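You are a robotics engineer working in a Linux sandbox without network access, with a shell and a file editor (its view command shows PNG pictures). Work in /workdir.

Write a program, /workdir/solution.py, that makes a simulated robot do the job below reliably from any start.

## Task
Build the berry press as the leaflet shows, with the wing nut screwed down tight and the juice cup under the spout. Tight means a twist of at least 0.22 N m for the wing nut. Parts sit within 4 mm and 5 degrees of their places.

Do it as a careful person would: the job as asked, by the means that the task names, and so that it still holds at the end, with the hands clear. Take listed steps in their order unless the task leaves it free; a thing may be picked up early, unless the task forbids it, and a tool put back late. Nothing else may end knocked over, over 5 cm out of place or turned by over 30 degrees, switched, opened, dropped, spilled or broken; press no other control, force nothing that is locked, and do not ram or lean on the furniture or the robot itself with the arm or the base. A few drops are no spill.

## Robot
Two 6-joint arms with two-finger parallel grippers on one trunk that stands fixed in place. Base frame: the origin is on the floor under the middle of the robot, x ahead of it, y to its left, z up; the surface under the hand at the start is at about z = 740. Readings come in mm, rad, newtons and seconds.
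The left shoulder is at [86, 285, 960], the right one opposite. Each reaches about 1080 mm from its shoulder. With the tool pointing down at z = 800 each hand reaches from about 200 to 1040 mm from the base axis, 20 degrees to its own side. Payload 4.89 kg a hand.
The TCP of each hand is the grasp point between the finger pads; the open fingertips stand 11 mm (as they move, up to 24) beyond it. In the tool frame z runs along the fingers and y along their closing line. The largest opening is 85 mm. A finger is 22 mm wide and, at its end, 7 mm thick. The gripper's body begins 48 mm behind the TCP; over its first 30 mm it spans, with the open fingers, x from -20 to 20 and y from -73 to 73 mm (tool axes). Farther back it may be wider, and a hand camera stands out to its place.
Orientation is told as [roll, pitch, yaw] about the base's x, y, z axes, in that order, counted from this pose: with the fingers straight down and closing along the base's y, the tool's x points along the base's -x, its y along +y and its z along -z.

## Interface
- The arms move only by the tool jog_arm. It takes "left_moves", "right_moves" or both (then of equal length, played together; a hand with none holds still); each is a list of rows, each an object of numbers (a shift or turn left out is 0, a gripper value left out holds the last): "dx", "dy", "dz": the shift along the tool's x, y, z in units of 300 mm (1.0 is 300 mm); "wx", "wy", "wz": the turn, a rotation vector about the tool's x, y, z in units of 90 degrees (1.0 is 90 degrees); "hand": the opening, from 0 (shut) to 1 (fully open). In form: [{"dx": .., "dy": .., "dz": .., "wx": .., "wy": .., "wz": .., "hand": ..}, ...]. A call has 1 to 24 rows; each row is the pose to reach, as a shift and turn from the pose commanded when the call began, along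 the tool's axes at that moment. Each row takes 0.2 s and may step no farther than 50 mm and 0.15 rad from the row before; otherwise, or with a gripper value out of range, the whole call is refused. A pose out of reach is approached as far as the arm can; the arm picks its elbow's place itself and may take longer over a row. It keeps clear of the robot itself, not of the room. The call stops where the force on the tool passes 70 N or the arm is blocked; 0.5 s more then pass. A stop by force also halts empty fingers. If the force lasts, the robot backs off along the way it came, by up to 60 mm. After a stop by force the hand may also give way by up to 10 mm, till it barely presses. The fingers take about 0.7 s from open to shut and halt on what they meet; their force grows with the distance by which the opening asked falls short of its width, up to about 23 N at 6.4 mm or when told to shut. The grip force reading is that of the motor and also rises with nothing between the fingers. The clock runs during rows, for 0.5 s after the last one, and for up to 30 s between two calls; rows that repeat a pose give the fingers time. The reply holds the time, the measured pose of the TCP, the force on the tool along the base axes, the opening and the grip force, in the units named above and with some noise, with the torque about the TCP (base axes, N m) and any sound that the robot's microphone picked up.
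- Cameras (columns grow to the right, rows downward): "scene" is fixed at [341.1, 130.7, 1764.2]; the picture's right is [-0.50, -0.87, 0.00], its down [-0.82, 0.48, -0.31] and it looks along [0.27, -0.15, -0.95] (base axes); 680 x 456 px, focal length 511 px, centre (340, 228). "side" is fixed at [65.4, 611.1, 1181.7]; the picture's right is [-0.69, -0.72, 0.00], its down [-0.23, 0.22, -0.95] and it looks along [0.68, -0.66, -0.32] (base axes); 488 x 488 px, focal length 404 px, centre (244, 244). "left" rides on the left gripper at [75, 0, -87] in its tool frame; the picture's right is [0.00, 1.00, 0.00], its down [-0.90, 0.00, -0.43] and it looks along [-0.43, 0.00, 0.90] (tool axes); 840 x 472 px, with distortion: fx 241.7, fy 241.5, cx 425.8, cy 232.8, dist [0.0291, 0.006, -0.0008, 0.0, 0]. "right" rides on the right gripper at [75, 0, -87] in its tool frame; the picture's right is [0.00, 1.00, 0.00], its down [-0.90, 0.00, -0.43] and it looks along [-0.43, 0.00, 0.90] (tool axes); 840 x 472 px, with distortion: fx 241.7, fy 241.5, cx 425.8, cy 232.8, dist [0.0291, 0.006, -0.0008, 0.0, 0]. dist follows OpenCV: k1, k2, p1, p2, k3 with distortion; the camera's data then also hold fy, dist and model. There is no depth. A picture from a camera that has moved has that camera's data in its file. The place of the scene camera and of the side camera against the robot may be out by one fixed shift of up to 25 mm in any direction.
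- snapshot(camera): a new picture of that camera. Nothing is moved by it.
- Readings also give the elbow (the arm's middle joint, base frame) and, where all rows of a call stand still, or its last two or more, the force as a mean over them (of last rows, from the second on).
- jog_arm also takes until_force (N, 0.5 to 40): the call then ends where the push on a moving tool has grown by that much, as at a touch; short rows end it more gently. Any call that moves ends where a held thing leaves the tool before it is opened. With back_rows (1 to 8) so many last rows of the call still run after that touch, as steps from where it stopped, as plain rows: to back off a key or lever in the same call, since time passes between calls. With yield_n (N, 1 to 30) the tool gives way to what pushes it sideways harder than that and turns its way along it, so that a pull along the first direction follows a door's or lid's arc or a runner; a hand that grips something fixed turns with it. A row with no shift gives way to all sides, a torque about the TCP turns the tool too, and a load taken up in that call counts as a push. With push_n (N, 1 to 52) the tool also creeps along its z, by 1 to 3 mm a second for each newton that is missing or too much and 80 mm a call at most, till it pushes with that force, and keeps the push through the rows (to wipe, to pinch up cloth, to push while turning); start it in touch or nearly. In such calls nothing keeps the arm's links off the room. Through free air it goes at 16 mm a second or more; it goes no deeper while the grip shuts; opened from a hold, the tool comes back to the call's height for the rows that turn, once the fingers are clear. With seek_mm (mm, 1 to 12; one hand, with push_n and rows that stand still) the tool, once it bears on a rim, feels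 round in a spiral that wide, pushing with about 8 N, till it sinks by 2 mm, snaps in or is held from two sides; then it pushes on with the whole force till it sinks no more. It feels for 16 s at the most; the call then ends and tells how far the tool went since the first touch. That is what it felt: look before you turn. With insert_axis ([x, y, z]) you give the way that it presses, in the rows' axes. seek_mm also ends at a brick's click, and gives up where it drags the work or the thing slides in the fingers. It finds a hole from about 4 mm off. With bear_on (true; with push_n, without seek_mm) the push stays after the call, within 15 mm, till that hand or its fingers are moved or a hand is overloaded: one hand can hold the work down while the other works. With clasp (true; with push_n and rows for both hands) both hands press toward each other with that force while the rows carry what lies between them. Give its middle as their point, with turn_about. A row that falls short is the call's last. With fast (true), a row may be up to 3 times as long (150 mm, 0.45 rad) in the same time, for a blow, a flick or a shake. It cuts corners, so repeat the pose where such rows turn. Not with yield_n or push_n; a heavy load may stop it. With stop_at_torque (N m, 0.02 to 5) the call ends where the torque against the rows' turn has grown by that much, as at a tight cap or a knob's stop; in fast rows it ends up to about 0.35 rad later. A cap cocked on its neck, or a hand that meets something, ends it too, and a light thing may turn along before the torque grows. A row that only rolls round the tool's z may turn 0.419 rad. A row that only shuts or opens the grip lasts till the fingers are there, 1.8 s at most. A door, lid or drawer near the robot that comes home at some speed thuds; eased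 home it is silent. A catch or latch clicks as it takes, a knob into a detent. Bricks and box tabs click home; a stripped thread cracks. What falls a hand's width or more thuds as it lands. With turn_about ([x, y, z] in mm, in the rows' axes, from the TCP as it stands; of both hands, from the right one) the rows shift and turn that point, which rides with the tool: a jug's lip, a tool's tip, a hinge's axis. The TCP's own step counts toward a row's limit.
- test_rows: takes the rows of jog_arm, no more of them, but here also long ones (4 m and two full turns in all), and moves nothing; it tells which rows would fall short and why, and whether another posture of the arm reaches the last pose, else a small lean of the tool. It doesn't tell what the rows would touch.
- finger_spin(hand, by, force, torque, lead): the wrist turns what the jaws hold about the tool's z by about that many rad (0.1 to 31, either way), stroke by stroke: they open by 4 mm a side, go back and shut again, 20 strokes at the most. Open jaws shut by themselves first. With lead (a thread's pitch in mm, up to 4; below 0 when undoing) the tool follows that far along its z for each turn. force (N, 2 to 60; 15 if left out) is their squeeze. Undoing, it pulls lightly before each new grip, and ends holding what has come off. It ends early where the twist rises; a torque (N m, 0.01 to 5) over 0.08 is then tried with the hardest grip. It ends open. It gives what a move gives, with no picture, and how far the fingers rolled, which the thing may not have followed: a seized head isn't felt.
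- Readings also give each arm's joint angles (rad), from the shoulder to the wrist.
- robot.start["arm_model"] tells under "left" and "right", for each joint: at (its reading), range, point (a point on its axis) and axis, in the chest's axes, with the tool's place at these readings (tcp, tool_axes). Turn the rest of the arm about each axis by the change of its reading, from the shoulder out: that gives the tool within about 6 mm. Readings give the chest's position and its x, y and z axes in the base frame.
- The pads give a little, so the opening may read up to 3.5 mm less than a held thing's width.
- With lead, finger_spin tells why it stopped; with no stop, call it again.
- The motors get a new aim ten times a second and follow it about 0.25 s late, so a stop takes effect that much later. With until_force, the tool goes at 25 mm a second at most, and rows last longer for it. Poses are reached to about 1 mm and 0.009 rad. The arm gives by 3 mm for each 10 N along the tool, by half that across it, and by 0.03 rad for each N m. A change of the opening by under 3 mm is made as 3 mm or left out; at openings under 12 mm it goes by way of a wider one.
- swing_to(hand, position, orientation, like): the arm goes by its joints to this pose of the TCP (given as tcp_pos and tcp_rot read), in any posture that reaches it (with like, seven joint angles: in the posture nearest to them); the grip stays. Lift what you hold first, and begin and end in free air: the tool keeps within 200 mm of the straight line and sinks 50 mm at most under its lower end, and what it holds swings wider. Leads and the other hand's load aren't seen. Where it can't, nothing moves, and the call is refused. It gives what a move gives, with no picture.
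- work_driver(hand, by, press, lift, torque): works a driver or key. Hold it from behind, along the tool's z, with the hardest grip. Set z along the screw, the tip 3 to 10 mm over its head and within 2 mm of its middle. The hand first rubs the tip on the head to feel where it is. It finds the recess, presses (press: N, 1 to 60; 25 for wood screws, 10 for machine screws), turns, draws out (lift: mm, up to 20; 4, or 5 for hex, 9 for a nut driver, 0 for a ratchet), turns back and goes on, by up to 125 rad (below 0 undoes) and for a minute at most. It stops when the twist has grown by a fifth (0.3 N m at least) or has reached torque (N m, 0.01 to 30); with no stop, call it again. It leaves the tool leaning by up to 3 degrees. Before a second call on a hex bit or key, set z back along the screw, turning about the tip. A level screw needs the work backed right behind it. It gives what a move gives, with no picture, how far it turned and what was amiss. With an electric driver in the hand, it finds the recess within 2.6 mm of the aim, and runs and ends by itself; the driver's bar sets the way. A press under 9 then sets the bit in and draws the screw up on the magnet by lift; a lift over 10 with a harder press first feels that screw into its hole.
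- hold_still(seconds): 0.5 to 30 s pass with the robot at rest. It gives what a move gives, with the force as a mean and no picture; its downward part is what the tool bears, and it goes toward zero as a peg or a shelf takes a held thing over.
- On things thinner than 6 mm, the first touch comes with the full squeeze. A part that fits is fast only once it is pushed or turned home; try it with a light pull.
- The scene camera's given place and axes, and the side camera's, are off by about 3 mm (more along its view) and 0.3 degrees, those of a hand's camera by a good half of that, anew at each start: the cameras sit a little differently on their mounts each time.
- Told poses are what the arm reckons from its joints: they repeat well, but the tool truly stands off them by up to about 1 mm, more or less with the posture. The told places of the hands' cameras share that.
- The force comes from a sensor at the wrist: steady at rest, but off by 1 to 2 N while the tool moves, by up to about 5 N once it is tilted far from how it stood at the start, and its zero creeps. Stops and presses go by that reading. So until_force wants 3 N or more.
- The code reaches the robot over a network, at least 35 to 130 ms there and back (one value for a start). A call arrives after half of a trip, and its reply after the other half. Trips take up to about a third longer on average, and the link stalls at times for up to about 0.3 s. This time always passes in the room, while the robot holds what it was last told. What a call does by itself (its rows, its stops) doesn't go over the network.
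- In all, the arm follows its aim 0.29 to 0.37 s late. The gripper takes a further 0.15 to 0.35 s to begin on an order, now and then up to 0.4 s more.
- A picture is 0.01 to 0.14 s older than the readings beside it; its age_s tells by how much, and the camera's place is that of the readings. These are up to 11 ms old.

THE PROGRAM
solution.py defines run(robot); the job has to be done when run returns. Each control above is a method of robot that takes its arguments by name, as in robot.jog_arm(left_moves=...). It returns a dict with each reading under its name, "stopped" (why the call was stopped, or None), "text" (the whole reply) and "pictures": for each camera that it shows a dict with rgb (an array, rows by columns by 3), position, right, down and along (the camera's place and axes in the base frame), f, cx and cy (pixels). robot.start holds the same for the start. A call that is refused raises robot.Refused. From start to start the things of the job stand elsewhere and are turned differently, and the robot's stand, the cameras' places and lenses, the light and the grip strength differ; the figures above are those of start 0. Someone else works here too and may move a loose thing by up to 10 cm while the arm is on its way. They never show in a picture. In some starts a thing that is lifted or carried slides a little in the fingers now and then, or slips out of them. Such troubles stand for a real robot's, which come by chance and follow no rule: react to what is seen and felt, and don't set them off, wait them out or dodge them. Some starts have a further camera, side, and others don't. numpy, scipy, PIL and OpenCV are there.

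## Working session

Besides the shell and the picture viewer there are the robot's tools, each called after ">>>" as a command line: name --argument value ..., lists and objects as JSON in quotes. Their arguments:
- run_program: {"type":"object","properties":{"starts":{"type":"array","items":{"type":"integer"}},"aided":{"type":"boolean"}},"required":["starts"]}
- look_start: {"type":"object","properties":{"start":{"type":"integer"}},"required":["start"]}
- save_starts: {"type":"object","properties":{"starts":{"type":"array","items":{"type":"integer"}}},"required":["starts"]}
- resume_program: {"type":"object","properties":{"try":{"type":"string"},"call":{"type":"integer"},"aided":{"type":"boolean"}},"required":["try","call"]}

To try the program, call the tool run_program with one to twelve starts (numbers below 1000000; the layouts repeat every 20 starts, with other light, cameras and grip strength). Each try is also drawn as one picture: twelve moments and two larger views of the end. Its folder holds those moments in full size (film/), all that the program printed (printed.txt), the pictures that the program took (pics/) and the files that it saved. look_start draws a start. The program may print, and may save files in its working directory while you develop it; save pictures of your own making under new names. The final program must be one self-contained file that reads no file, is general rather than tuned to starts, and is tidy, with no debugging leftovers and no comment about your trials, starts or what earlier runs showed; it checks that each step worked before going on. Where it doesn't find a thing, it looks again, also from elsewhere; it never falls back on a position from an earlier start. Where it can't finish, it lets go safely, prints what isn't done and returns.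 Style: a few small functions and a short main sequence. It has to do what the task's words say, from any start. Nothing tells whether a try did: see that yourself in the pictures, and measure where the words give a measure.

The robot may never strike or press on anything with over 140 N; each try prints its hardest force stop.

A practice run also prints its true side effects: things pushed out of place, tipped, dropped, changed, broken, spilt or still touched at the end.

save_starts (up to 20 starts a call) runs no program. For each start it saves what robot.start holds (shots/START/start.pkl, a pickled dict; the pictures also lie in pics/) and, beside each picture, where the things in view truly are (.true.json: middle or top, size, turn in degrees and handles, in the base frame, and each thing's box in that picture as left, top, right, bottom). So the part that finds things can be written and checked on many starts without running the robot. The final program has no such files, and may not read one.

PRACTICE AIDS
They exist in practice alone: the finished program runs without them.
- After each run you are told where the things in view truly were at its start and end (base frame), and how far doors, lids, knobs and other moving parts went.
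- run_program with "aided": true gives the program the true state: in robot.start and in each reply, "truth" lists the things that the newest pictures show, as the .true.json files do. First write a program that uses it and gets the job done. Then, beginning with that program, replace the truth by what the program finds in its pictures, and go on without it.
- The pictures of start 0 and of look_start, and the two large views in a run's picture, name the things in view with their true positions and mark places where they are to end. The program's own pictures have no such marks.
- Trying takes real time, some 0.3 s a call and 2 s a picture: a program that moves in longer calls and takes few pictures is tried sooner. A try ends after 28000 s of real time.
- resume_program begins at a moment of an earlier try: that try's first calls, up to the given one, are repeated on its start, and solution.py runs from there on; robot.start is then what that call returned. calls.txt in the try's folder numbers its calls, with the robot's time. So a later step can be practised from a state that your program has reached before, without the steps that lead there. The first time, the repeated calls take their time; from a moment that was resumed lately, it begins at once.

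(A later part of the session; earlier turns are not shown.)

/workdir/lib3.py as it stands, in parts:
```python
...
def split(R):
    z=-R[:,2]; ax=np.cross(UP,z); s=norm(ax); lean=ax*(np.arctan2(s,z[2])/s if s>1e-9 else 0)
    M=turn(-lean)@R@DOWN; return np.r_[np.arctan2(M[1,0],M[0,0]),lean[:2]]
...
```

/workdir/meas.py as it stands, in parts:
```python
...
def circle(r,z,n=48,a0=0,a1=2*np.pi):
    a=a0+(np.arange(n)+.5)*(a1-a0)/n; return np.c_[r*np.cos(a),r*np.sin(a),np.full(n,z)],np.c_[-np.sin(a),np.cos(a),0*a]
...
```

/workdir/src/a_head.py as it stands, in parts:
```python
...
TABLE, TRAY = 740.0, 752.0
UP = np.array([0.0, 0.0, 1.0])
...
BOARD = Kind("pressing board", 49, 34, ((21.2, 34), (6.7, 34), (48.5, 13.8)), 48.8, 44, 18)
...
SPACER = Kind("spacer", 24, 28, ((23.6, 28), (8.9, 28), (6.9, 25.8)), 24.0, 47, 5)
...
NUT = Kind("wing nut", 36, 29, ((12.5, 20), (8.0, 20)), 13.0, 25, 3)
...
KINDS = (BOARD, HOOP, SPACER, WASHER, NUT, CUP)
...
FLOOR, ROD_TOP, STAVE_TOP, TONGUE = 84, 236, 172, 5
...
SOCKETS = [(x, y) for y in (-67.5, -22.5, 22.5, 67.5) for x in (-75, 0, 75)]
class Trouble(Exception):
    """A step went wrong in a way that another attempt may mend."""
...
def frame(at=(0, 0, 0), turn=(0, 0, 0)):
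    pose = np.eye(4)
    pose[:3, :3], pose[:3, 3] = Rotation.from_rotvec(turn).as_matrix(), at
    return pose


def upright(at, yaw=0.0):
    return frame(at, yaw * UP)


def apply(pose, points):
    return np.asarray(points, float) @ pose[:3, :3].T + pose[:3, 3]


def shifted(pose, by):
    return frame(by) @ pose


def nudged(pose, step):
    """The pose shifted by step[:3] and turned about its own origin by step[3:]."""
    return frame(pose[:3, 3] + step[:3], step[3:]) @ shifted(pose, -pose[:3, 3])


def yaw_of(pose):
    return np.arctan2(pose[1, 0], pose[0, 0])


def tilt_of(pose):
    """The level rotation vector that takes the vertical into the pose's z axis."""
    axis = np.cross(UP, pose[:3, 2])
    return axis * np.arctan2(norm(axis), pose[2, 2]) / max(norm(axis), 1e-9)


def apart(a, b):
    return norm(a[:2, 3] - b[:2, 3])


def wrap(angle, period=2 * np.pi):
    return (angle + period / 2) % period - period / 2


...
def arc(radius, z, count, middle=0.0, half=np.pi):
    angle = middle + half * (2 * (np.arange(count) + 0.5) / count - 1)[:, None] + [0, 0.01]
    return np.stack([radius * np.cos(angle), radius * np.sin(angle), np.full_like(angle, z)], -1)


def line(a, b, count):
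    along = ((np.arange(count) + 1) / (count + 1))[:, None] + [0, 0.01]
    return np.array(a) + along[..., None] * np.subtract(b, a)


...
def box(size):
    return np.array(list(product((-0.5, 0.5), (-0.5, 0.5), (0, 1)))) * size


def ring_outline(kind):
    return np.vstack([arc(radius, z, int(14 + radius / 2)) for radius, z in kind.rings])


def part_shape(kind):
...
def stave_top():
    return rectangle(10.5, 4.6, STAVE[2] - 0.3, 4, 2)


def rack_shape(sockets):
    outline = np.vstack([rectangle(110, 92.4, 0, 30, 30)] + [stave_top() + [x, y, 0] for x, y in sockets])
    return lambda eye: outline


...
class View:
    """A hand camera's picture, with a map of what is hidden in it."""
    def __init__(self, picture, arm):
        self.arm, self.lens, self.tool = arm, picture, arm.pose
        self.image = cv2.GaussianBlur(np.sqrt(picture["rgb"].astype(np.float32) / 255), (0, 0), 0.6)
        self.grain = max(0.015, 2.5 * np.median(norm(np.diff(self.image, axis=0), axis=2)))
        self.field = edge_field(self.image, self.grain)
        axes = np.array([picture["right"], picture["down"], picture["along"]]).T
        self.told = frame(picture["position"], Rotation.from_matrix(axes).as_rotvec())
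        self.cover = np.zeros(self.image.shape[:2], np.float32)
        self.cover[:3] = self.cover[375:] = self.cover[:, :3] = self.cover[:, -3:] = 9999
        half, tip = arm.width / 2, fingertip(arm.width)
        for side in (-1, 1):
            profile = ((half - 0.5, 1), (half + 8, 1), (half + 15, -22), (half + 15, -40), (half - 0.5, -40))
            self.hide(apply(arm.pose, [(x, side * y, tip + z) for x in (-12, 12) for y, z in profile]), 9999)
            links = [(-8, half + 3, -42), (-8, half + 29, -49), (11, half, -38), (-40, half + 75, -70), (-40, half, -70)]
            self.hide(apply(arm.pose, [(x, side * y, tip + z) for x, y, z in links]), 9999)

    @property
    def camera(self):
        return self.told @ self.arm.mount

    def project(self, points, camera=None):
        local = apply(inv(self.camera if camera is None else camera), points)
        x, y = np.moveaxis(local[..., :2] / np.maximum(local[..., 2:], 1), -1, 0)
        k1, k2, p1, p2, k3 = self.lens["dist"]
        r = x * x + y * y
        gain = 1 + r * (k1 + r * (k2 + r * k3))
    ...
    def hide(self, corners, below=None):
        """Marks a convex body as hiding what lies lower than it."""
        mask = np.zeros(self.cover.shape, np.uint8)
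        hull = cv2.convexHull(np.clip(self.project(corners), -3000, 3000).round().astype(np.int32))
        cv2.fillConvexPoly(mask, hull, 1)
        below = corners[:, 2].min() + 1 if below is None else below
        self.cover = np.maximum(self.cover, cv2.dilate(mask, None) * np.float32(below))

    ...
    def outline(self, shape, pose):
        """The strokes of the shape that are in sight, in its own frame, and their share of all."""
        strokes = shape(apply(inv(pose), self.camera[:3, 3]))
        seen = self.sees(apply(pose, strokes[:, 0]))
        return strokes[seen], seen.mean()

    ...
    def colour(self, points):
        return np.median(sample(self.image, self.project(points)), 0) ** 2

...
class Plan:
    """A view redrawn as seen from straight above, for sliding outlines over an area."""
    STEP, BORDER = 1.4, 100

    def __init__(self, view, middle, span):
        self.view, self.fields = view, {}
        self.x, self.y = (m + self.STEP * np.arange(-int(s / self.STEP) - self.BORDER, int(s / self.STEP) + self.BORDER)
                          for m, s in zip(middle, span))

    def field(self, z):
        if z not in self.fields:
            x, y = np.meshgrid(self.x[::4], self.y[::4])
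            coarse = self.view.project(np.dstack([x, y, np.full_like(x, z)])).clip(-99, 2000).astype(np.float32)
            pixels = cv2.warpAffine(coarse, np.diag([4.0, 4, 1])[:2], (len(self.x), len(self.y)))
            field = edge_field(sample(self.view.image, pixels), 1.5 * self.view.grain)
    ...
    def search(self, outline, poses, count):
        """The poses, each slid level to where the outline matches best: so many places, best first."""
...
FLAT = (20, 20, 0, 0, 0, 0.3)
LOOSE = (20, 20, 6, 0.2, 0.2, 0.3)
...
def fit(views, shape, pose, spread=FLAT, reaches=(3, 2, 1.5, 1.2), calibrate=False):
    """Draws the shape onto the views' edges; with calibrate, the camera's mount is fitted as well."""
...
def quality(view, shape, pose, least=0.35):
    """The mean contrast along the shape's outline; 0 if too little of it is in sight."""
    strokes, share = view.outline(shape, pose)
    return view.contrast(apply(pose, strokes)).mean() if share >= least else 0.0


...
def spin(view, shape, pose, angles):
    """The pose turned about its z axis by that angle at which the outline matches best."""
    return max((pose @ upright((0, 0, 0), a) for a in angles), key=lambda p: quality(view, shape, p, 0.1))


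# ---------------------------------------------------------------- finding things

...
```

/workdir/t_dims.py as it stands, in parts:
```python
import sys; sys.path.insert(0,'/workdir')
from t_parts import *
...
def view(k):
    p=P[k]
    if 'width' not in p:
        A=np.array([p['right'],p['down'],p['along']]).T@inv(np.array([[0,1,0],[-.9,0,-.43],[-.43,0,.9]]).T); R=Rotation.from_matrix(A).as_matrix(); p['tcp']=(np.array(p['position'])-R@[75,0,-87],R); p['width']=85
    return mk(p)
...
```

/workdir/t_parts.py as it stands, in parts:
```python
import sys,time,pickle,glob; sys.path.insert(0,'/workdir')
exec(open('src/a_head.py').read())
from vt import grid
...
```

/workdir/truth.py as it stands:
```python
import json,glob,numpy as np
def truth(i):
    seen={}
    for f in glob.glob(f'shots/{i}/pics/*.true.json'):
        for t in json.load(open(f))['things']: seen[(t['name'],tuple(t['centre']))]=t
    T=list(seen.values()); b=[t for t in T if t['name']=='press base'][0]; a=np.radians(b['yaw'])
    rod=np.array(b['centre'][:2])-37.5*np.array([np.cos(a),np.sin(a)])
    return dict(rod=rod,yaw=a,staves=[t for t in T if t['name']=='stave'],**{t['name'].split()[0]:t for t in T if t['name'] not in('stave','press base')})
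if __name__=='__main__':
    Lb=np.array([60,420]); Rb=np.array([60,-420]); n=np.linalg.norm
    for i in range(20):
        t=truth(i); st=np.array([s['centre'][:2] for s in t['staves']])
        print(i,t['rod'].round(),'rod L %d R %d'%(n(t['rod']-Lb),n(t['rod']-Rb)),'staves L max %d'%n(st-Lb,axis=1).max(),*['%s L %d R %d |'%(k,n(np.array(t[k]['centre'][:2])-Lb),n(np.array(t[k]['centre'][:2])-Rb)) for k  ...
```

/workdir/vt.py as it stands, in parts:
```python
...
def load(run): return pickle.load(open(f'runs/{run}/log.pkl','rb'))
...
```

```bash
cd /workdir && python3 - <<'E'
s=open('src/a_head.py').read()
old=s[s.index("        for side in (-1, 1):\n            profile"):s.index("    @property\n    def camera")]
new='''        finger = [(x, half + y, z - tip) for x in (-12, 12) for y, z in ((-0.5, -1), (8, -1), (15, 22), (15, 40), (-0.5, 40))]
        links = [(x, half + y, z - tip) for x, y, z in ((8, 3, 42), (8, 29, 49), (-11, 0, 38), (40, 75, 70), (40, 0, 70))]
        for corners, side in product((finger, links), (-1, 1)):
            self.hide(apply(arm.pose, np.multiply(corners, (1, side, 1))), 9999)

'''
s=s.replace(old,new)
s=s.replace('''    STEP, BORDER = 1.4, 100

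    def __init__(self, view, middle, span):
        self.view, self.fields = view, {}
''','''    STEP, BORDER = 1.4, 106

    def __init__(self, view, middle=None, span=(220, 260)):
        self.view, self.fields = view, {}
        middle = apply(view.tool, (-15, 0, 0)) if middle is None else middle
''')
s=s.replace('''def rack_shape(sockets):''','''def stave_shape(eye):
    corners = [(x, y) for x in (-11, 11) for y in (-5, 5) if eye[0] * x > x * x or eye[1] * y > y * y]
    return np.vstack([stave_top()] + [line((x, y, 80), (x, y, 108), 3) for x, y in corners])


def rack_shape(sockets):''')
s=s[:s.index("# ---------------------------------------------------------------- finding things")]
open('src/a_head.py','w').write(s)
E
cat > src/b_find.py <<'E'
# ---------------------------------------------------------------- finding things

def best_fit(view, shape, poses, least):
    """The pose at which the shape matches best, or None if none matches well enough."""
    best = max(poses, key=lambda pose: quality(view, shape, pose, 0.15), default=None)
    return best if best is not None and quality(view, shape, best, 0.15) > least else None


def find_press(view):
    rim = np.vstack([arc(radius, z, 50) for radius, z in ((94.8, 75.4), (91.9, 75.4), (70.6, FLOOR))])
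    poses = []
    for guess in Plan(view).search(rim, [frame((0, 0, TABLE))], 3):
        guess = spin(view, press_shape, fit([view], lambda eye: rim, guess), np.arange(0, 2 * np.pi, 0.03))
        poses.append(fit([view], press_shape, guess))
    return best_fit(view, press_shape, poses, 0.5)


def find_rack(view, sockets):
    shape = rack_shape(sockets)
    turns = [upright((0, 0, TRAY), yaw) for yaw in np.arange(-np.pi / 2, np.pi / 2, 0.035)]
    guesses = Plan(view, span=(150, 150)).search(shape(None), turns, 3)
    return best_fit(view, shape, [fit([view], shape, guess) for guess in guesses], 0.45)


def resting_poses(kind):
    """The ways a part may stand: flat on the table or the tray, or tipped over the tray's edge."""
    poses = [frame((0, 0, TABLE)), frame((0, 0, TRAY))]
    for run, way in product((1.25, 1.9), np.arange(8) * np.pi / 4):
        tilt = np.arcsin((TRAY - TABLE) / (run * max(kind.foot, 18)))
        poses.append(frame((0, 0, TABLE + kind.foot * np.sin(tilt)), tilt * np.array([np.cos(way), np.sin(way), 0])))
    return poses


def settle(views, kind, pose):
    """Fits a loose part, as standing flat unless it is clearly tipped."""
    shape = part_shape(kind)
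    if kind is NUT:
        pose = spin(views[-1], shape, pose, np.arange(0, np.pi, 0.08))
    spin_free = (1, 1, 1, 1, 1, kind is NUT)
    tipped = fit(views, shape, pose, np.multiply(LOOSE, spin_free))
    top = apply(tipped, (0, 0, kind.rings[0][1]))
    sight = top - views[-1].camera[:3, 3]
    options = [(tipped, -0.03 if norm(tilt_of(tipped)) > 4 / kind.radius else -0.15)]
    for z in (TABLE, TRAY):
        at = top + sight * (z + kind.rings[0][1] - top[2]) / sight[2]
        options.append((fit(views, shape, upright((*at[:2], z), yaw_of(tipped)), np.multiply(FLAT, spin_free)), 0))
    return max(options, key=lambda option: option[1] + np.mean([quality(v, shape, option[0]) for v in views]))[0]


def likeness(view, kind, pose):
    """How much the picture at this pose looks like the part, by outline and colour; about 0.85 if it is there."""
    (outer, z), (inner, _) = kind.rings[:2]
    red, green, _ = view.colour(apply(pose, arc((outer + inner) / 2, z, 24)[:, 0]))
    score = quality(view, part_shape(kind), pose)
    if kind is NUT:
        return score + 0.2 * (green < 0.25) - 0.3 * (red > 1.3 * green + 0.02)
    return score - 0.3 * ((red > 1.22 * green) != (kind in (BOARD, SPACER)))


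def find_parts(view):
    """The loose parts in a view, as (kind, pose); of overlapping finds the large or the better one counts."""
    plan, finds, parts = Plan(view), [], []
    for kind in KINDS:
        for guess in plan.search(ring_outline(kind), resting_poses(kind), 6 if kind is SPACER else 3):
            pose = settle([view], kind, guess)
            finds.append((likeness(view, kind, pose), kind, pose))
    for score, kind, pose in sorted(finds, key=lambda find: -find[0] - (find[1].radius > 40)):
        if score > 0.7 and all(apart(pose, at) > 0.8 * (kind.foot + other.foot) for other, at in parts):
            parts.append((kind, pose))
    return parts


def find_again(views, kind, pose):
    """Fits a part anew where it was seen before; the last of the views is the new one."""
    guesses = Plan(views[-1], pose[:2, 3], (20, 20)).search(ring_outline(kind), resting_poses(kind), 1)
    poses = [settle(views, kind, guess) for guess in [pose] + guesses]
    pose = max(poses, key=lambda p: sum(likeness(view, kind, p) for view in views))
    if likeness(views[-1], kind, pose) < 0.55:
        raise Trouble(f"the {kind.name} is no longer where it was seen")
    return pose


E
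cat > src/c_arm.py <<'E'
# ---------------------------------------------------------------- the arms

class Arm:
    """One arm. Its pose is the TCP's, with z up the wrist and x away from the camera."""
    STRETCH = 811

    def __init__(self, robot, name):
        self.robot, self.name, self.side = robot, name, 1 if name == "left" else -1
        self.base = np.add(robot.start["chest position"], robot.start["arm_model"][name]["point"][0])
        self.mount = np.eye(4)  # the camera's true pose against its told one
        self.load = np.eye(4)  # the held thing's pose in the hand
        self.origin = None  # the hand's pose where it took that thing; None when it is empty
        self.read(robot.start)

    def read(self, reply):
        turn = Rotation.from_euler("xyz", reply[f"{self.name}_tcp_rot"])
        self.pose = frame(reply[f"{self.name}_tcp_pos"], turn.as_rotvec())
        self.width, self.twist = reply[f"{self.name}_grip_width"], reply[f"{self.name}_ft_torque"][2]

    def look(self):
        return View(self.robot.snapshot(camera=self.name)["pictures"][self.name], self)

    def bearing(self, pose):
        return np.arctan2(pose[1, 3] - self.base[1], pose[0, 3] - self.base[0])

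    def stretch(self, pose):
        """The distance from shoulder to wrist at this pose."""
        wrist = apply(pose, (0, 0, 242)) - self.base
        swing = np.arctan2(wrist[1], wrist[0]) + self.side * np.arcsin(134 / norm(wrist[:2]))
        out = np.array([np.cos(swing), np.sin(swing), 0])
        link = np.cross(np.cross(UP, out), pose[:3, 2])
        wrist -= 100 * link / norm(link)
        return np.hypot(wrist @ out, wrist[2])

    def reaches(self, pose):
        return self.stretch(pose) < self.STRETCH - 5 and abs(yaw_of(pose) - self.bearing(pose)) < 2.1

    def leaned(self, pose):
        """The pose, leaned toward the shoulder about the load's origin as far as the reach asks."""
        axis = np.cross(pose[:3, 3] - self.base, UP)
        for angle in np.arange(0, 0.9, 0.01):
            lean = nudged(pose @ self.load, np.r_[0, 0, 0, angle * axis / norm(axis)]) @ inv(self.load)
            if self.stretch(lean) < self.STRETCH:
                break
        return lean

    def jog(self, steps, opening=None, **options):
        """Plays shifts and turns in the hand's frame as rows; tells why it was stopped, if it was."""
        scale = np.array([-300, 300, -300, -np.pi / 2, np.pi / 2, -np.pi / 2])
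        grip = {} if opening is None else {"hand": opening / 85}
        rows = [dict(zip(("dx", "dy", "dz", "wx", "wy", "wz"), (step / scale).tolist()), **grip) for step in steps]
        reply = self.robot.jog_arm(**{f"{self.name}_moves": rows}, **options)
        self.read(reply)
        if self.origin is not None and opening is None and self.width < 5:
            self.load, self.origin = np.eye(4), None
            raise Trouble("the part slipped out of the fingers")
        return reply["stopped"]

    def follow(self, poses, opening=None, **options):
        for first in range(0, len(poses), 20):
            steps = [inv(self.pose) @ pose for pose in poses[first:first + 20]]
            steps = [np.r_[step[:3, 3], Rotation.from_matrix(step[:3, :3]).as_rotvec()] for step in steps]
            stopped = self.jog(steps + steps[-1:], opening, **options)
            if stopped:
                return stopped
        return None

    def path(self, goal, pace, ease=0):
        """Poses on the straight way to the goal, at most pace apart, and closer for the first and last rows."""
        start, end = (np.r_[p[:3, 3], tilt_of(p), yaw_of(frame(turn=-tilt_of(p)) @ p)] for p in (self.pose, goal))

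        def along(share):
            point = start + share * (end - start)
            return self.leaned(frame(point[:3], point[3:6]) @ upright((0, 0, 0), point[6]))

        shares = np.linspace(0, 1, 13)
        poses = [self.pose] + [along(share) for share in shares[1:]]
        hops = [inv(a) @ b for a, b in zip(poses, poses[1:])]
        rows = np.cumsum([0] + [max(norm(hop[:3, 3]) / pace, angle_of(hop) / 0.125, 1e-6) for hop in hops])
        count = int(np.ceil(rows[-1])) + (ease if rows[-1] > 0.3 else 0)
        speed = np.minimum(np.minimum(np.arange(count), np.arange(count)[::-1]) + 0.5, max(ease, 0.5))
        return [along(share) for share in np.interp(np.cumsum(speed) / speed.sum() * rows[-1], rows, shares)]

    def move(self, goal, opening=None, within=3.0):
        """Moves through free air, and corrects what the load's origin is then off by."""
        poses = self.path(goal, 45, 2)
        stopped = self.follow(poses, opening)
        for _ in range(3):
            miss = (poses[-1] @ self.load - self.pose @ self.load)[:3, 3]
            if stopped or norm(miss) > 25:
                raise Trouble(f"the {self.name} arm did not get where it was sent: {stopped}")
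            if norm(miss) < within:
                return
            stopped = self.follow([shifted(self.pose, miss)])

    def feel(self, goal, force, pace=5):
        """Moves slowly, and stops at a touch of this force; tells whether it touched."""
        return bool(self.follow(self.path(goal, pace), until_force=force))

    def rise(self, z):
        if z > self.pose[2, 3] + 3:
            self.move(shifted(self.pose, (z - self.pose[2, 3]) * UP))

    def grip(self, opening):
        self.jog([np.zeros(6)], opening)

    def take(self, pose, width):
        """Shuts the jaws on the thing at this pose."""
        self.grip(0)
        if abs(self.width - width) > 4:
            self.grip(min(width + 16, 85))
            raise Trouble(f"the jaws closed to {self.width} mm instead of {width} mm")
        self.load, self.origin = inv(self.pose) @ pose, self.pose

    def release(self, opening):
        self.load, self.origin = np.eye(4), None
        self.grip(opening)

    def holding(self, at, yaw, load=None):
        """The hand's pose, headed along yaw, that has the load stand upright at this place."""
        hand = inv(self.load if load is None else load)
        return upright(at, yaw - yaw_of(hand)) @ hand


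E
python3 - <<'E'
s=open('/workdir/src/a_head.py').read()
s=s.replace('''def apart(a, b):''','''def angle_of(pose):
    return Rotation.from_matrix(pose[:3, :3]).magnitude()


def apart(a, b):''')
open('/workdir/src/a_head.py','w').write(s)
E
cat > t_lib.py <<'E'
import sys,time,pickle,glob; sys.path.insert(0,'/workdir')
for f in sorted(glob.glob('/workdir/src/[a-f]_*.py')): exec(open(f).read())
from vt import grid
class FA:
    def __init__(s,p):
        s.pose=frame(p['tcp'][0],Rotation.from_matrix(p['tcp'][1]@np.diag([-1.,1,-1])).as_rotvec()); s.width=p.get('width',85); s.mount=np.eye(4)
def mk(p): return View(p,FA(p))
def draw(v,items,s=2,box=None):
    im=cv2.resize(v.lens['rgb'][...,::-1],None,fx=s,fy=s,interpolation=cv2.INTER_CUBIC)
    for shape,pose,txt in items:
        st=v.outline(shape,pose)[0]
        if len(st):
            for q in (v.project(apply(pose,st[:,0]))+.5)*s-.5: cv2.circle(im,tuple(np.round(q).astype(int)),1 if s>1.9 else 0,(255,255,0),-1)
        q=v.project(pose[:3,3])*s; cv2.putText(im,txt,(int(q[0])-15,int(q[1])),0,.4,(255,255,255))
    return im if box is None else im[int(box[1]*s):int(box[3]*s),int(box[0]*s):int(box[2]*s)]
E
cat > /tmp/a.py <<'E'
exec(open('t_lib.py').read())
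from truth import truth
for run in sorted(glob.glob('runs/00[78]_*')):
    l=pickle.load(open(run+'/log.pkl','rb')); T=truth(int(run.split('start')[1])%20)
    if 'rack' not in l: continue
    v=mk(l['rack']); t0=time.time(); r=find_rack(v,SOCKETS); t1=time.time()
    c=np.mean([s['centre'][:2] for s in T['staves']],0)
    print(run[5:],'rack',None if r is None else ((r[:2,3]-c).round(1),round(yaw_of(r),3),round(quality(v,rack_shape(SOCKETS),r),2)),'%.1fs'%(t1-t0),end=' ')
    p=find_press(v); t2=time.time()
    print('press',None if p is None else ((p[:2,3]-T['rod']).round(1),round(wrap(yaw_of(p)-T['yaw']),3),round(quality(v,press_shape,p),2)),'%.1fs'%(t2-t1),end=' ')
    v=mk(l['survey1']); ps=find_parts(v); print(''.join(k.name[0].upper() if k is not NUT else 'N' for k,_ in ps),'%.1fs'%(time.time()-t2))
E
python3 /tmp/a.py
```

```text
007_start1 rack (array([-0.3, -1.7]), np.float64(-0.003), np.float64(0.73)) 0.6s press (array([-0.5, -0.3]), np.float64(-0.004), np.float64(0.79)) 0.5s HPCWSSNS 1.8s
007_start2 rack (array([-1.4, -0.1]), np.float64(0.003), np.float64(0.75)) 0.6s press (array([-1.1,  0.6]), np.float64(0.001), np.float64(0.79)) 0.5s HPWCSSS 1.7s
007_start3 rack (array([-1.1, -2. ]), np.float64(-0.003), np.float64(0.75)) 0.6s press (array([-1.5, -1.1]), np.float64(0.001), np.float64(0.79)) 0.5s HPWSSCS 1.7s
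007_start4 rack (array([ 1.3, -1.5]), np.float64(-0.006), np.float64(0.82)) 0.6s press (array([-0.4, -1.5]), np.float64(-0.007), np.float64(0.79)) 0.5s HPWCSSS 1.7s
008_start10 rack (array([ 2.2, -0.8]), np.float64(-0.032), np.float64(0.75)) 0.6s press (array([1. , 0.5]), np.float64(0.003), np.float64(0.77)) 0.5s HPCWSSN 1.6s
008_start11 rack (array([1.3, 0.1]), np.float64(-0.003), np.float64(0.82)) 0.6s press (array([0.7, 1.1]), np.float64(-0.008), np.float64(0.83)) 0.5s HPCWSNSS 1.6s
008_start13 rack (array([-1.9,  2. ]), np.float64(-0.002), np.float64(0.68)) 0.6s press (array([-2.8,  6.6]), np.float64(0.522), np.float64(0.79)) 0.4s HPWSCS 1.6s
008_start14 rack (array([-0.3,  0.7]), np.float64(-0.002), np.float64(0.77)) 0.6s press (array([-0.1,  2.4]), np.float64(0.005), np.float64(0.77)) 0.5s HPNWSCS 1.6s
008_start15 rack (array([-1.4, -0.8]), np.float64(0.002), np.float64(0.63)) 0.6s press (array([ 0.1, -3.9]), np.float64(0.021), np.float64(0.76)) 0.4s HPWSCSNS 1.6s
008_start16 rack (array([-0.7, -3.2]), np.float64(-0.002), np.float64(0.76)) 0.6s press (array([-0.1, -3.5]), np.float64(-0.009), np.float64(0.8)) 0.3s HPWSCSNS 1.6s
008_start21 rack (array([ 0.6, -2.4]), np.float64(-0.003), np.float64(0.7)) 0.6s press (array([ 0.2, -1.9]), np.float64(-0.007), np.float64(0.77)) 0.4s HPWNSCSS 1.6s
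008_start5 rack (array([-0.7,  0.4]), np.float64(0.032), np.float64(0.8)) 0.6s press (array([-0.8,  0.2]), np.float64(-0.003), np.float64(0.81)) 0.5s HPSWSCN 1.6s
008_start6 rack (array([-2.3, -1.7]), np.float64(0.005), np.float64(0.71)) 0.6s press (array([-1.5, -0.2]), np.float64(0.012), np.float64(0.76)) 0.4s HPSSWSC 1.6s
008_start7 rack (array([0.4, 0.1]), np.float64(-0.001), np.float64(0.78)) 0.6s press (array([0.7, 1.6]), np.float64(0.003), np.float64(0.8)) 0.5s PSCSSWN 1.6s
008_start8 rack (array([-0. ,  1.6]), np.float64(0.035), np.float64(0.76)) 0.6s press (array([1.2, 1.4]), np.float64(-0.002), np.float64(0.78)) 0.5s HNWSCSS 1.5s
008_start9 rack (array([0.2, 1. ]), np.float64(0.003), np.float64(0.79)) 0.6s press (array([0.4, 2.5]), np.float64(-0.001), np.float64(0.78)) 0.4s HPSSWSCN 1.6s
```

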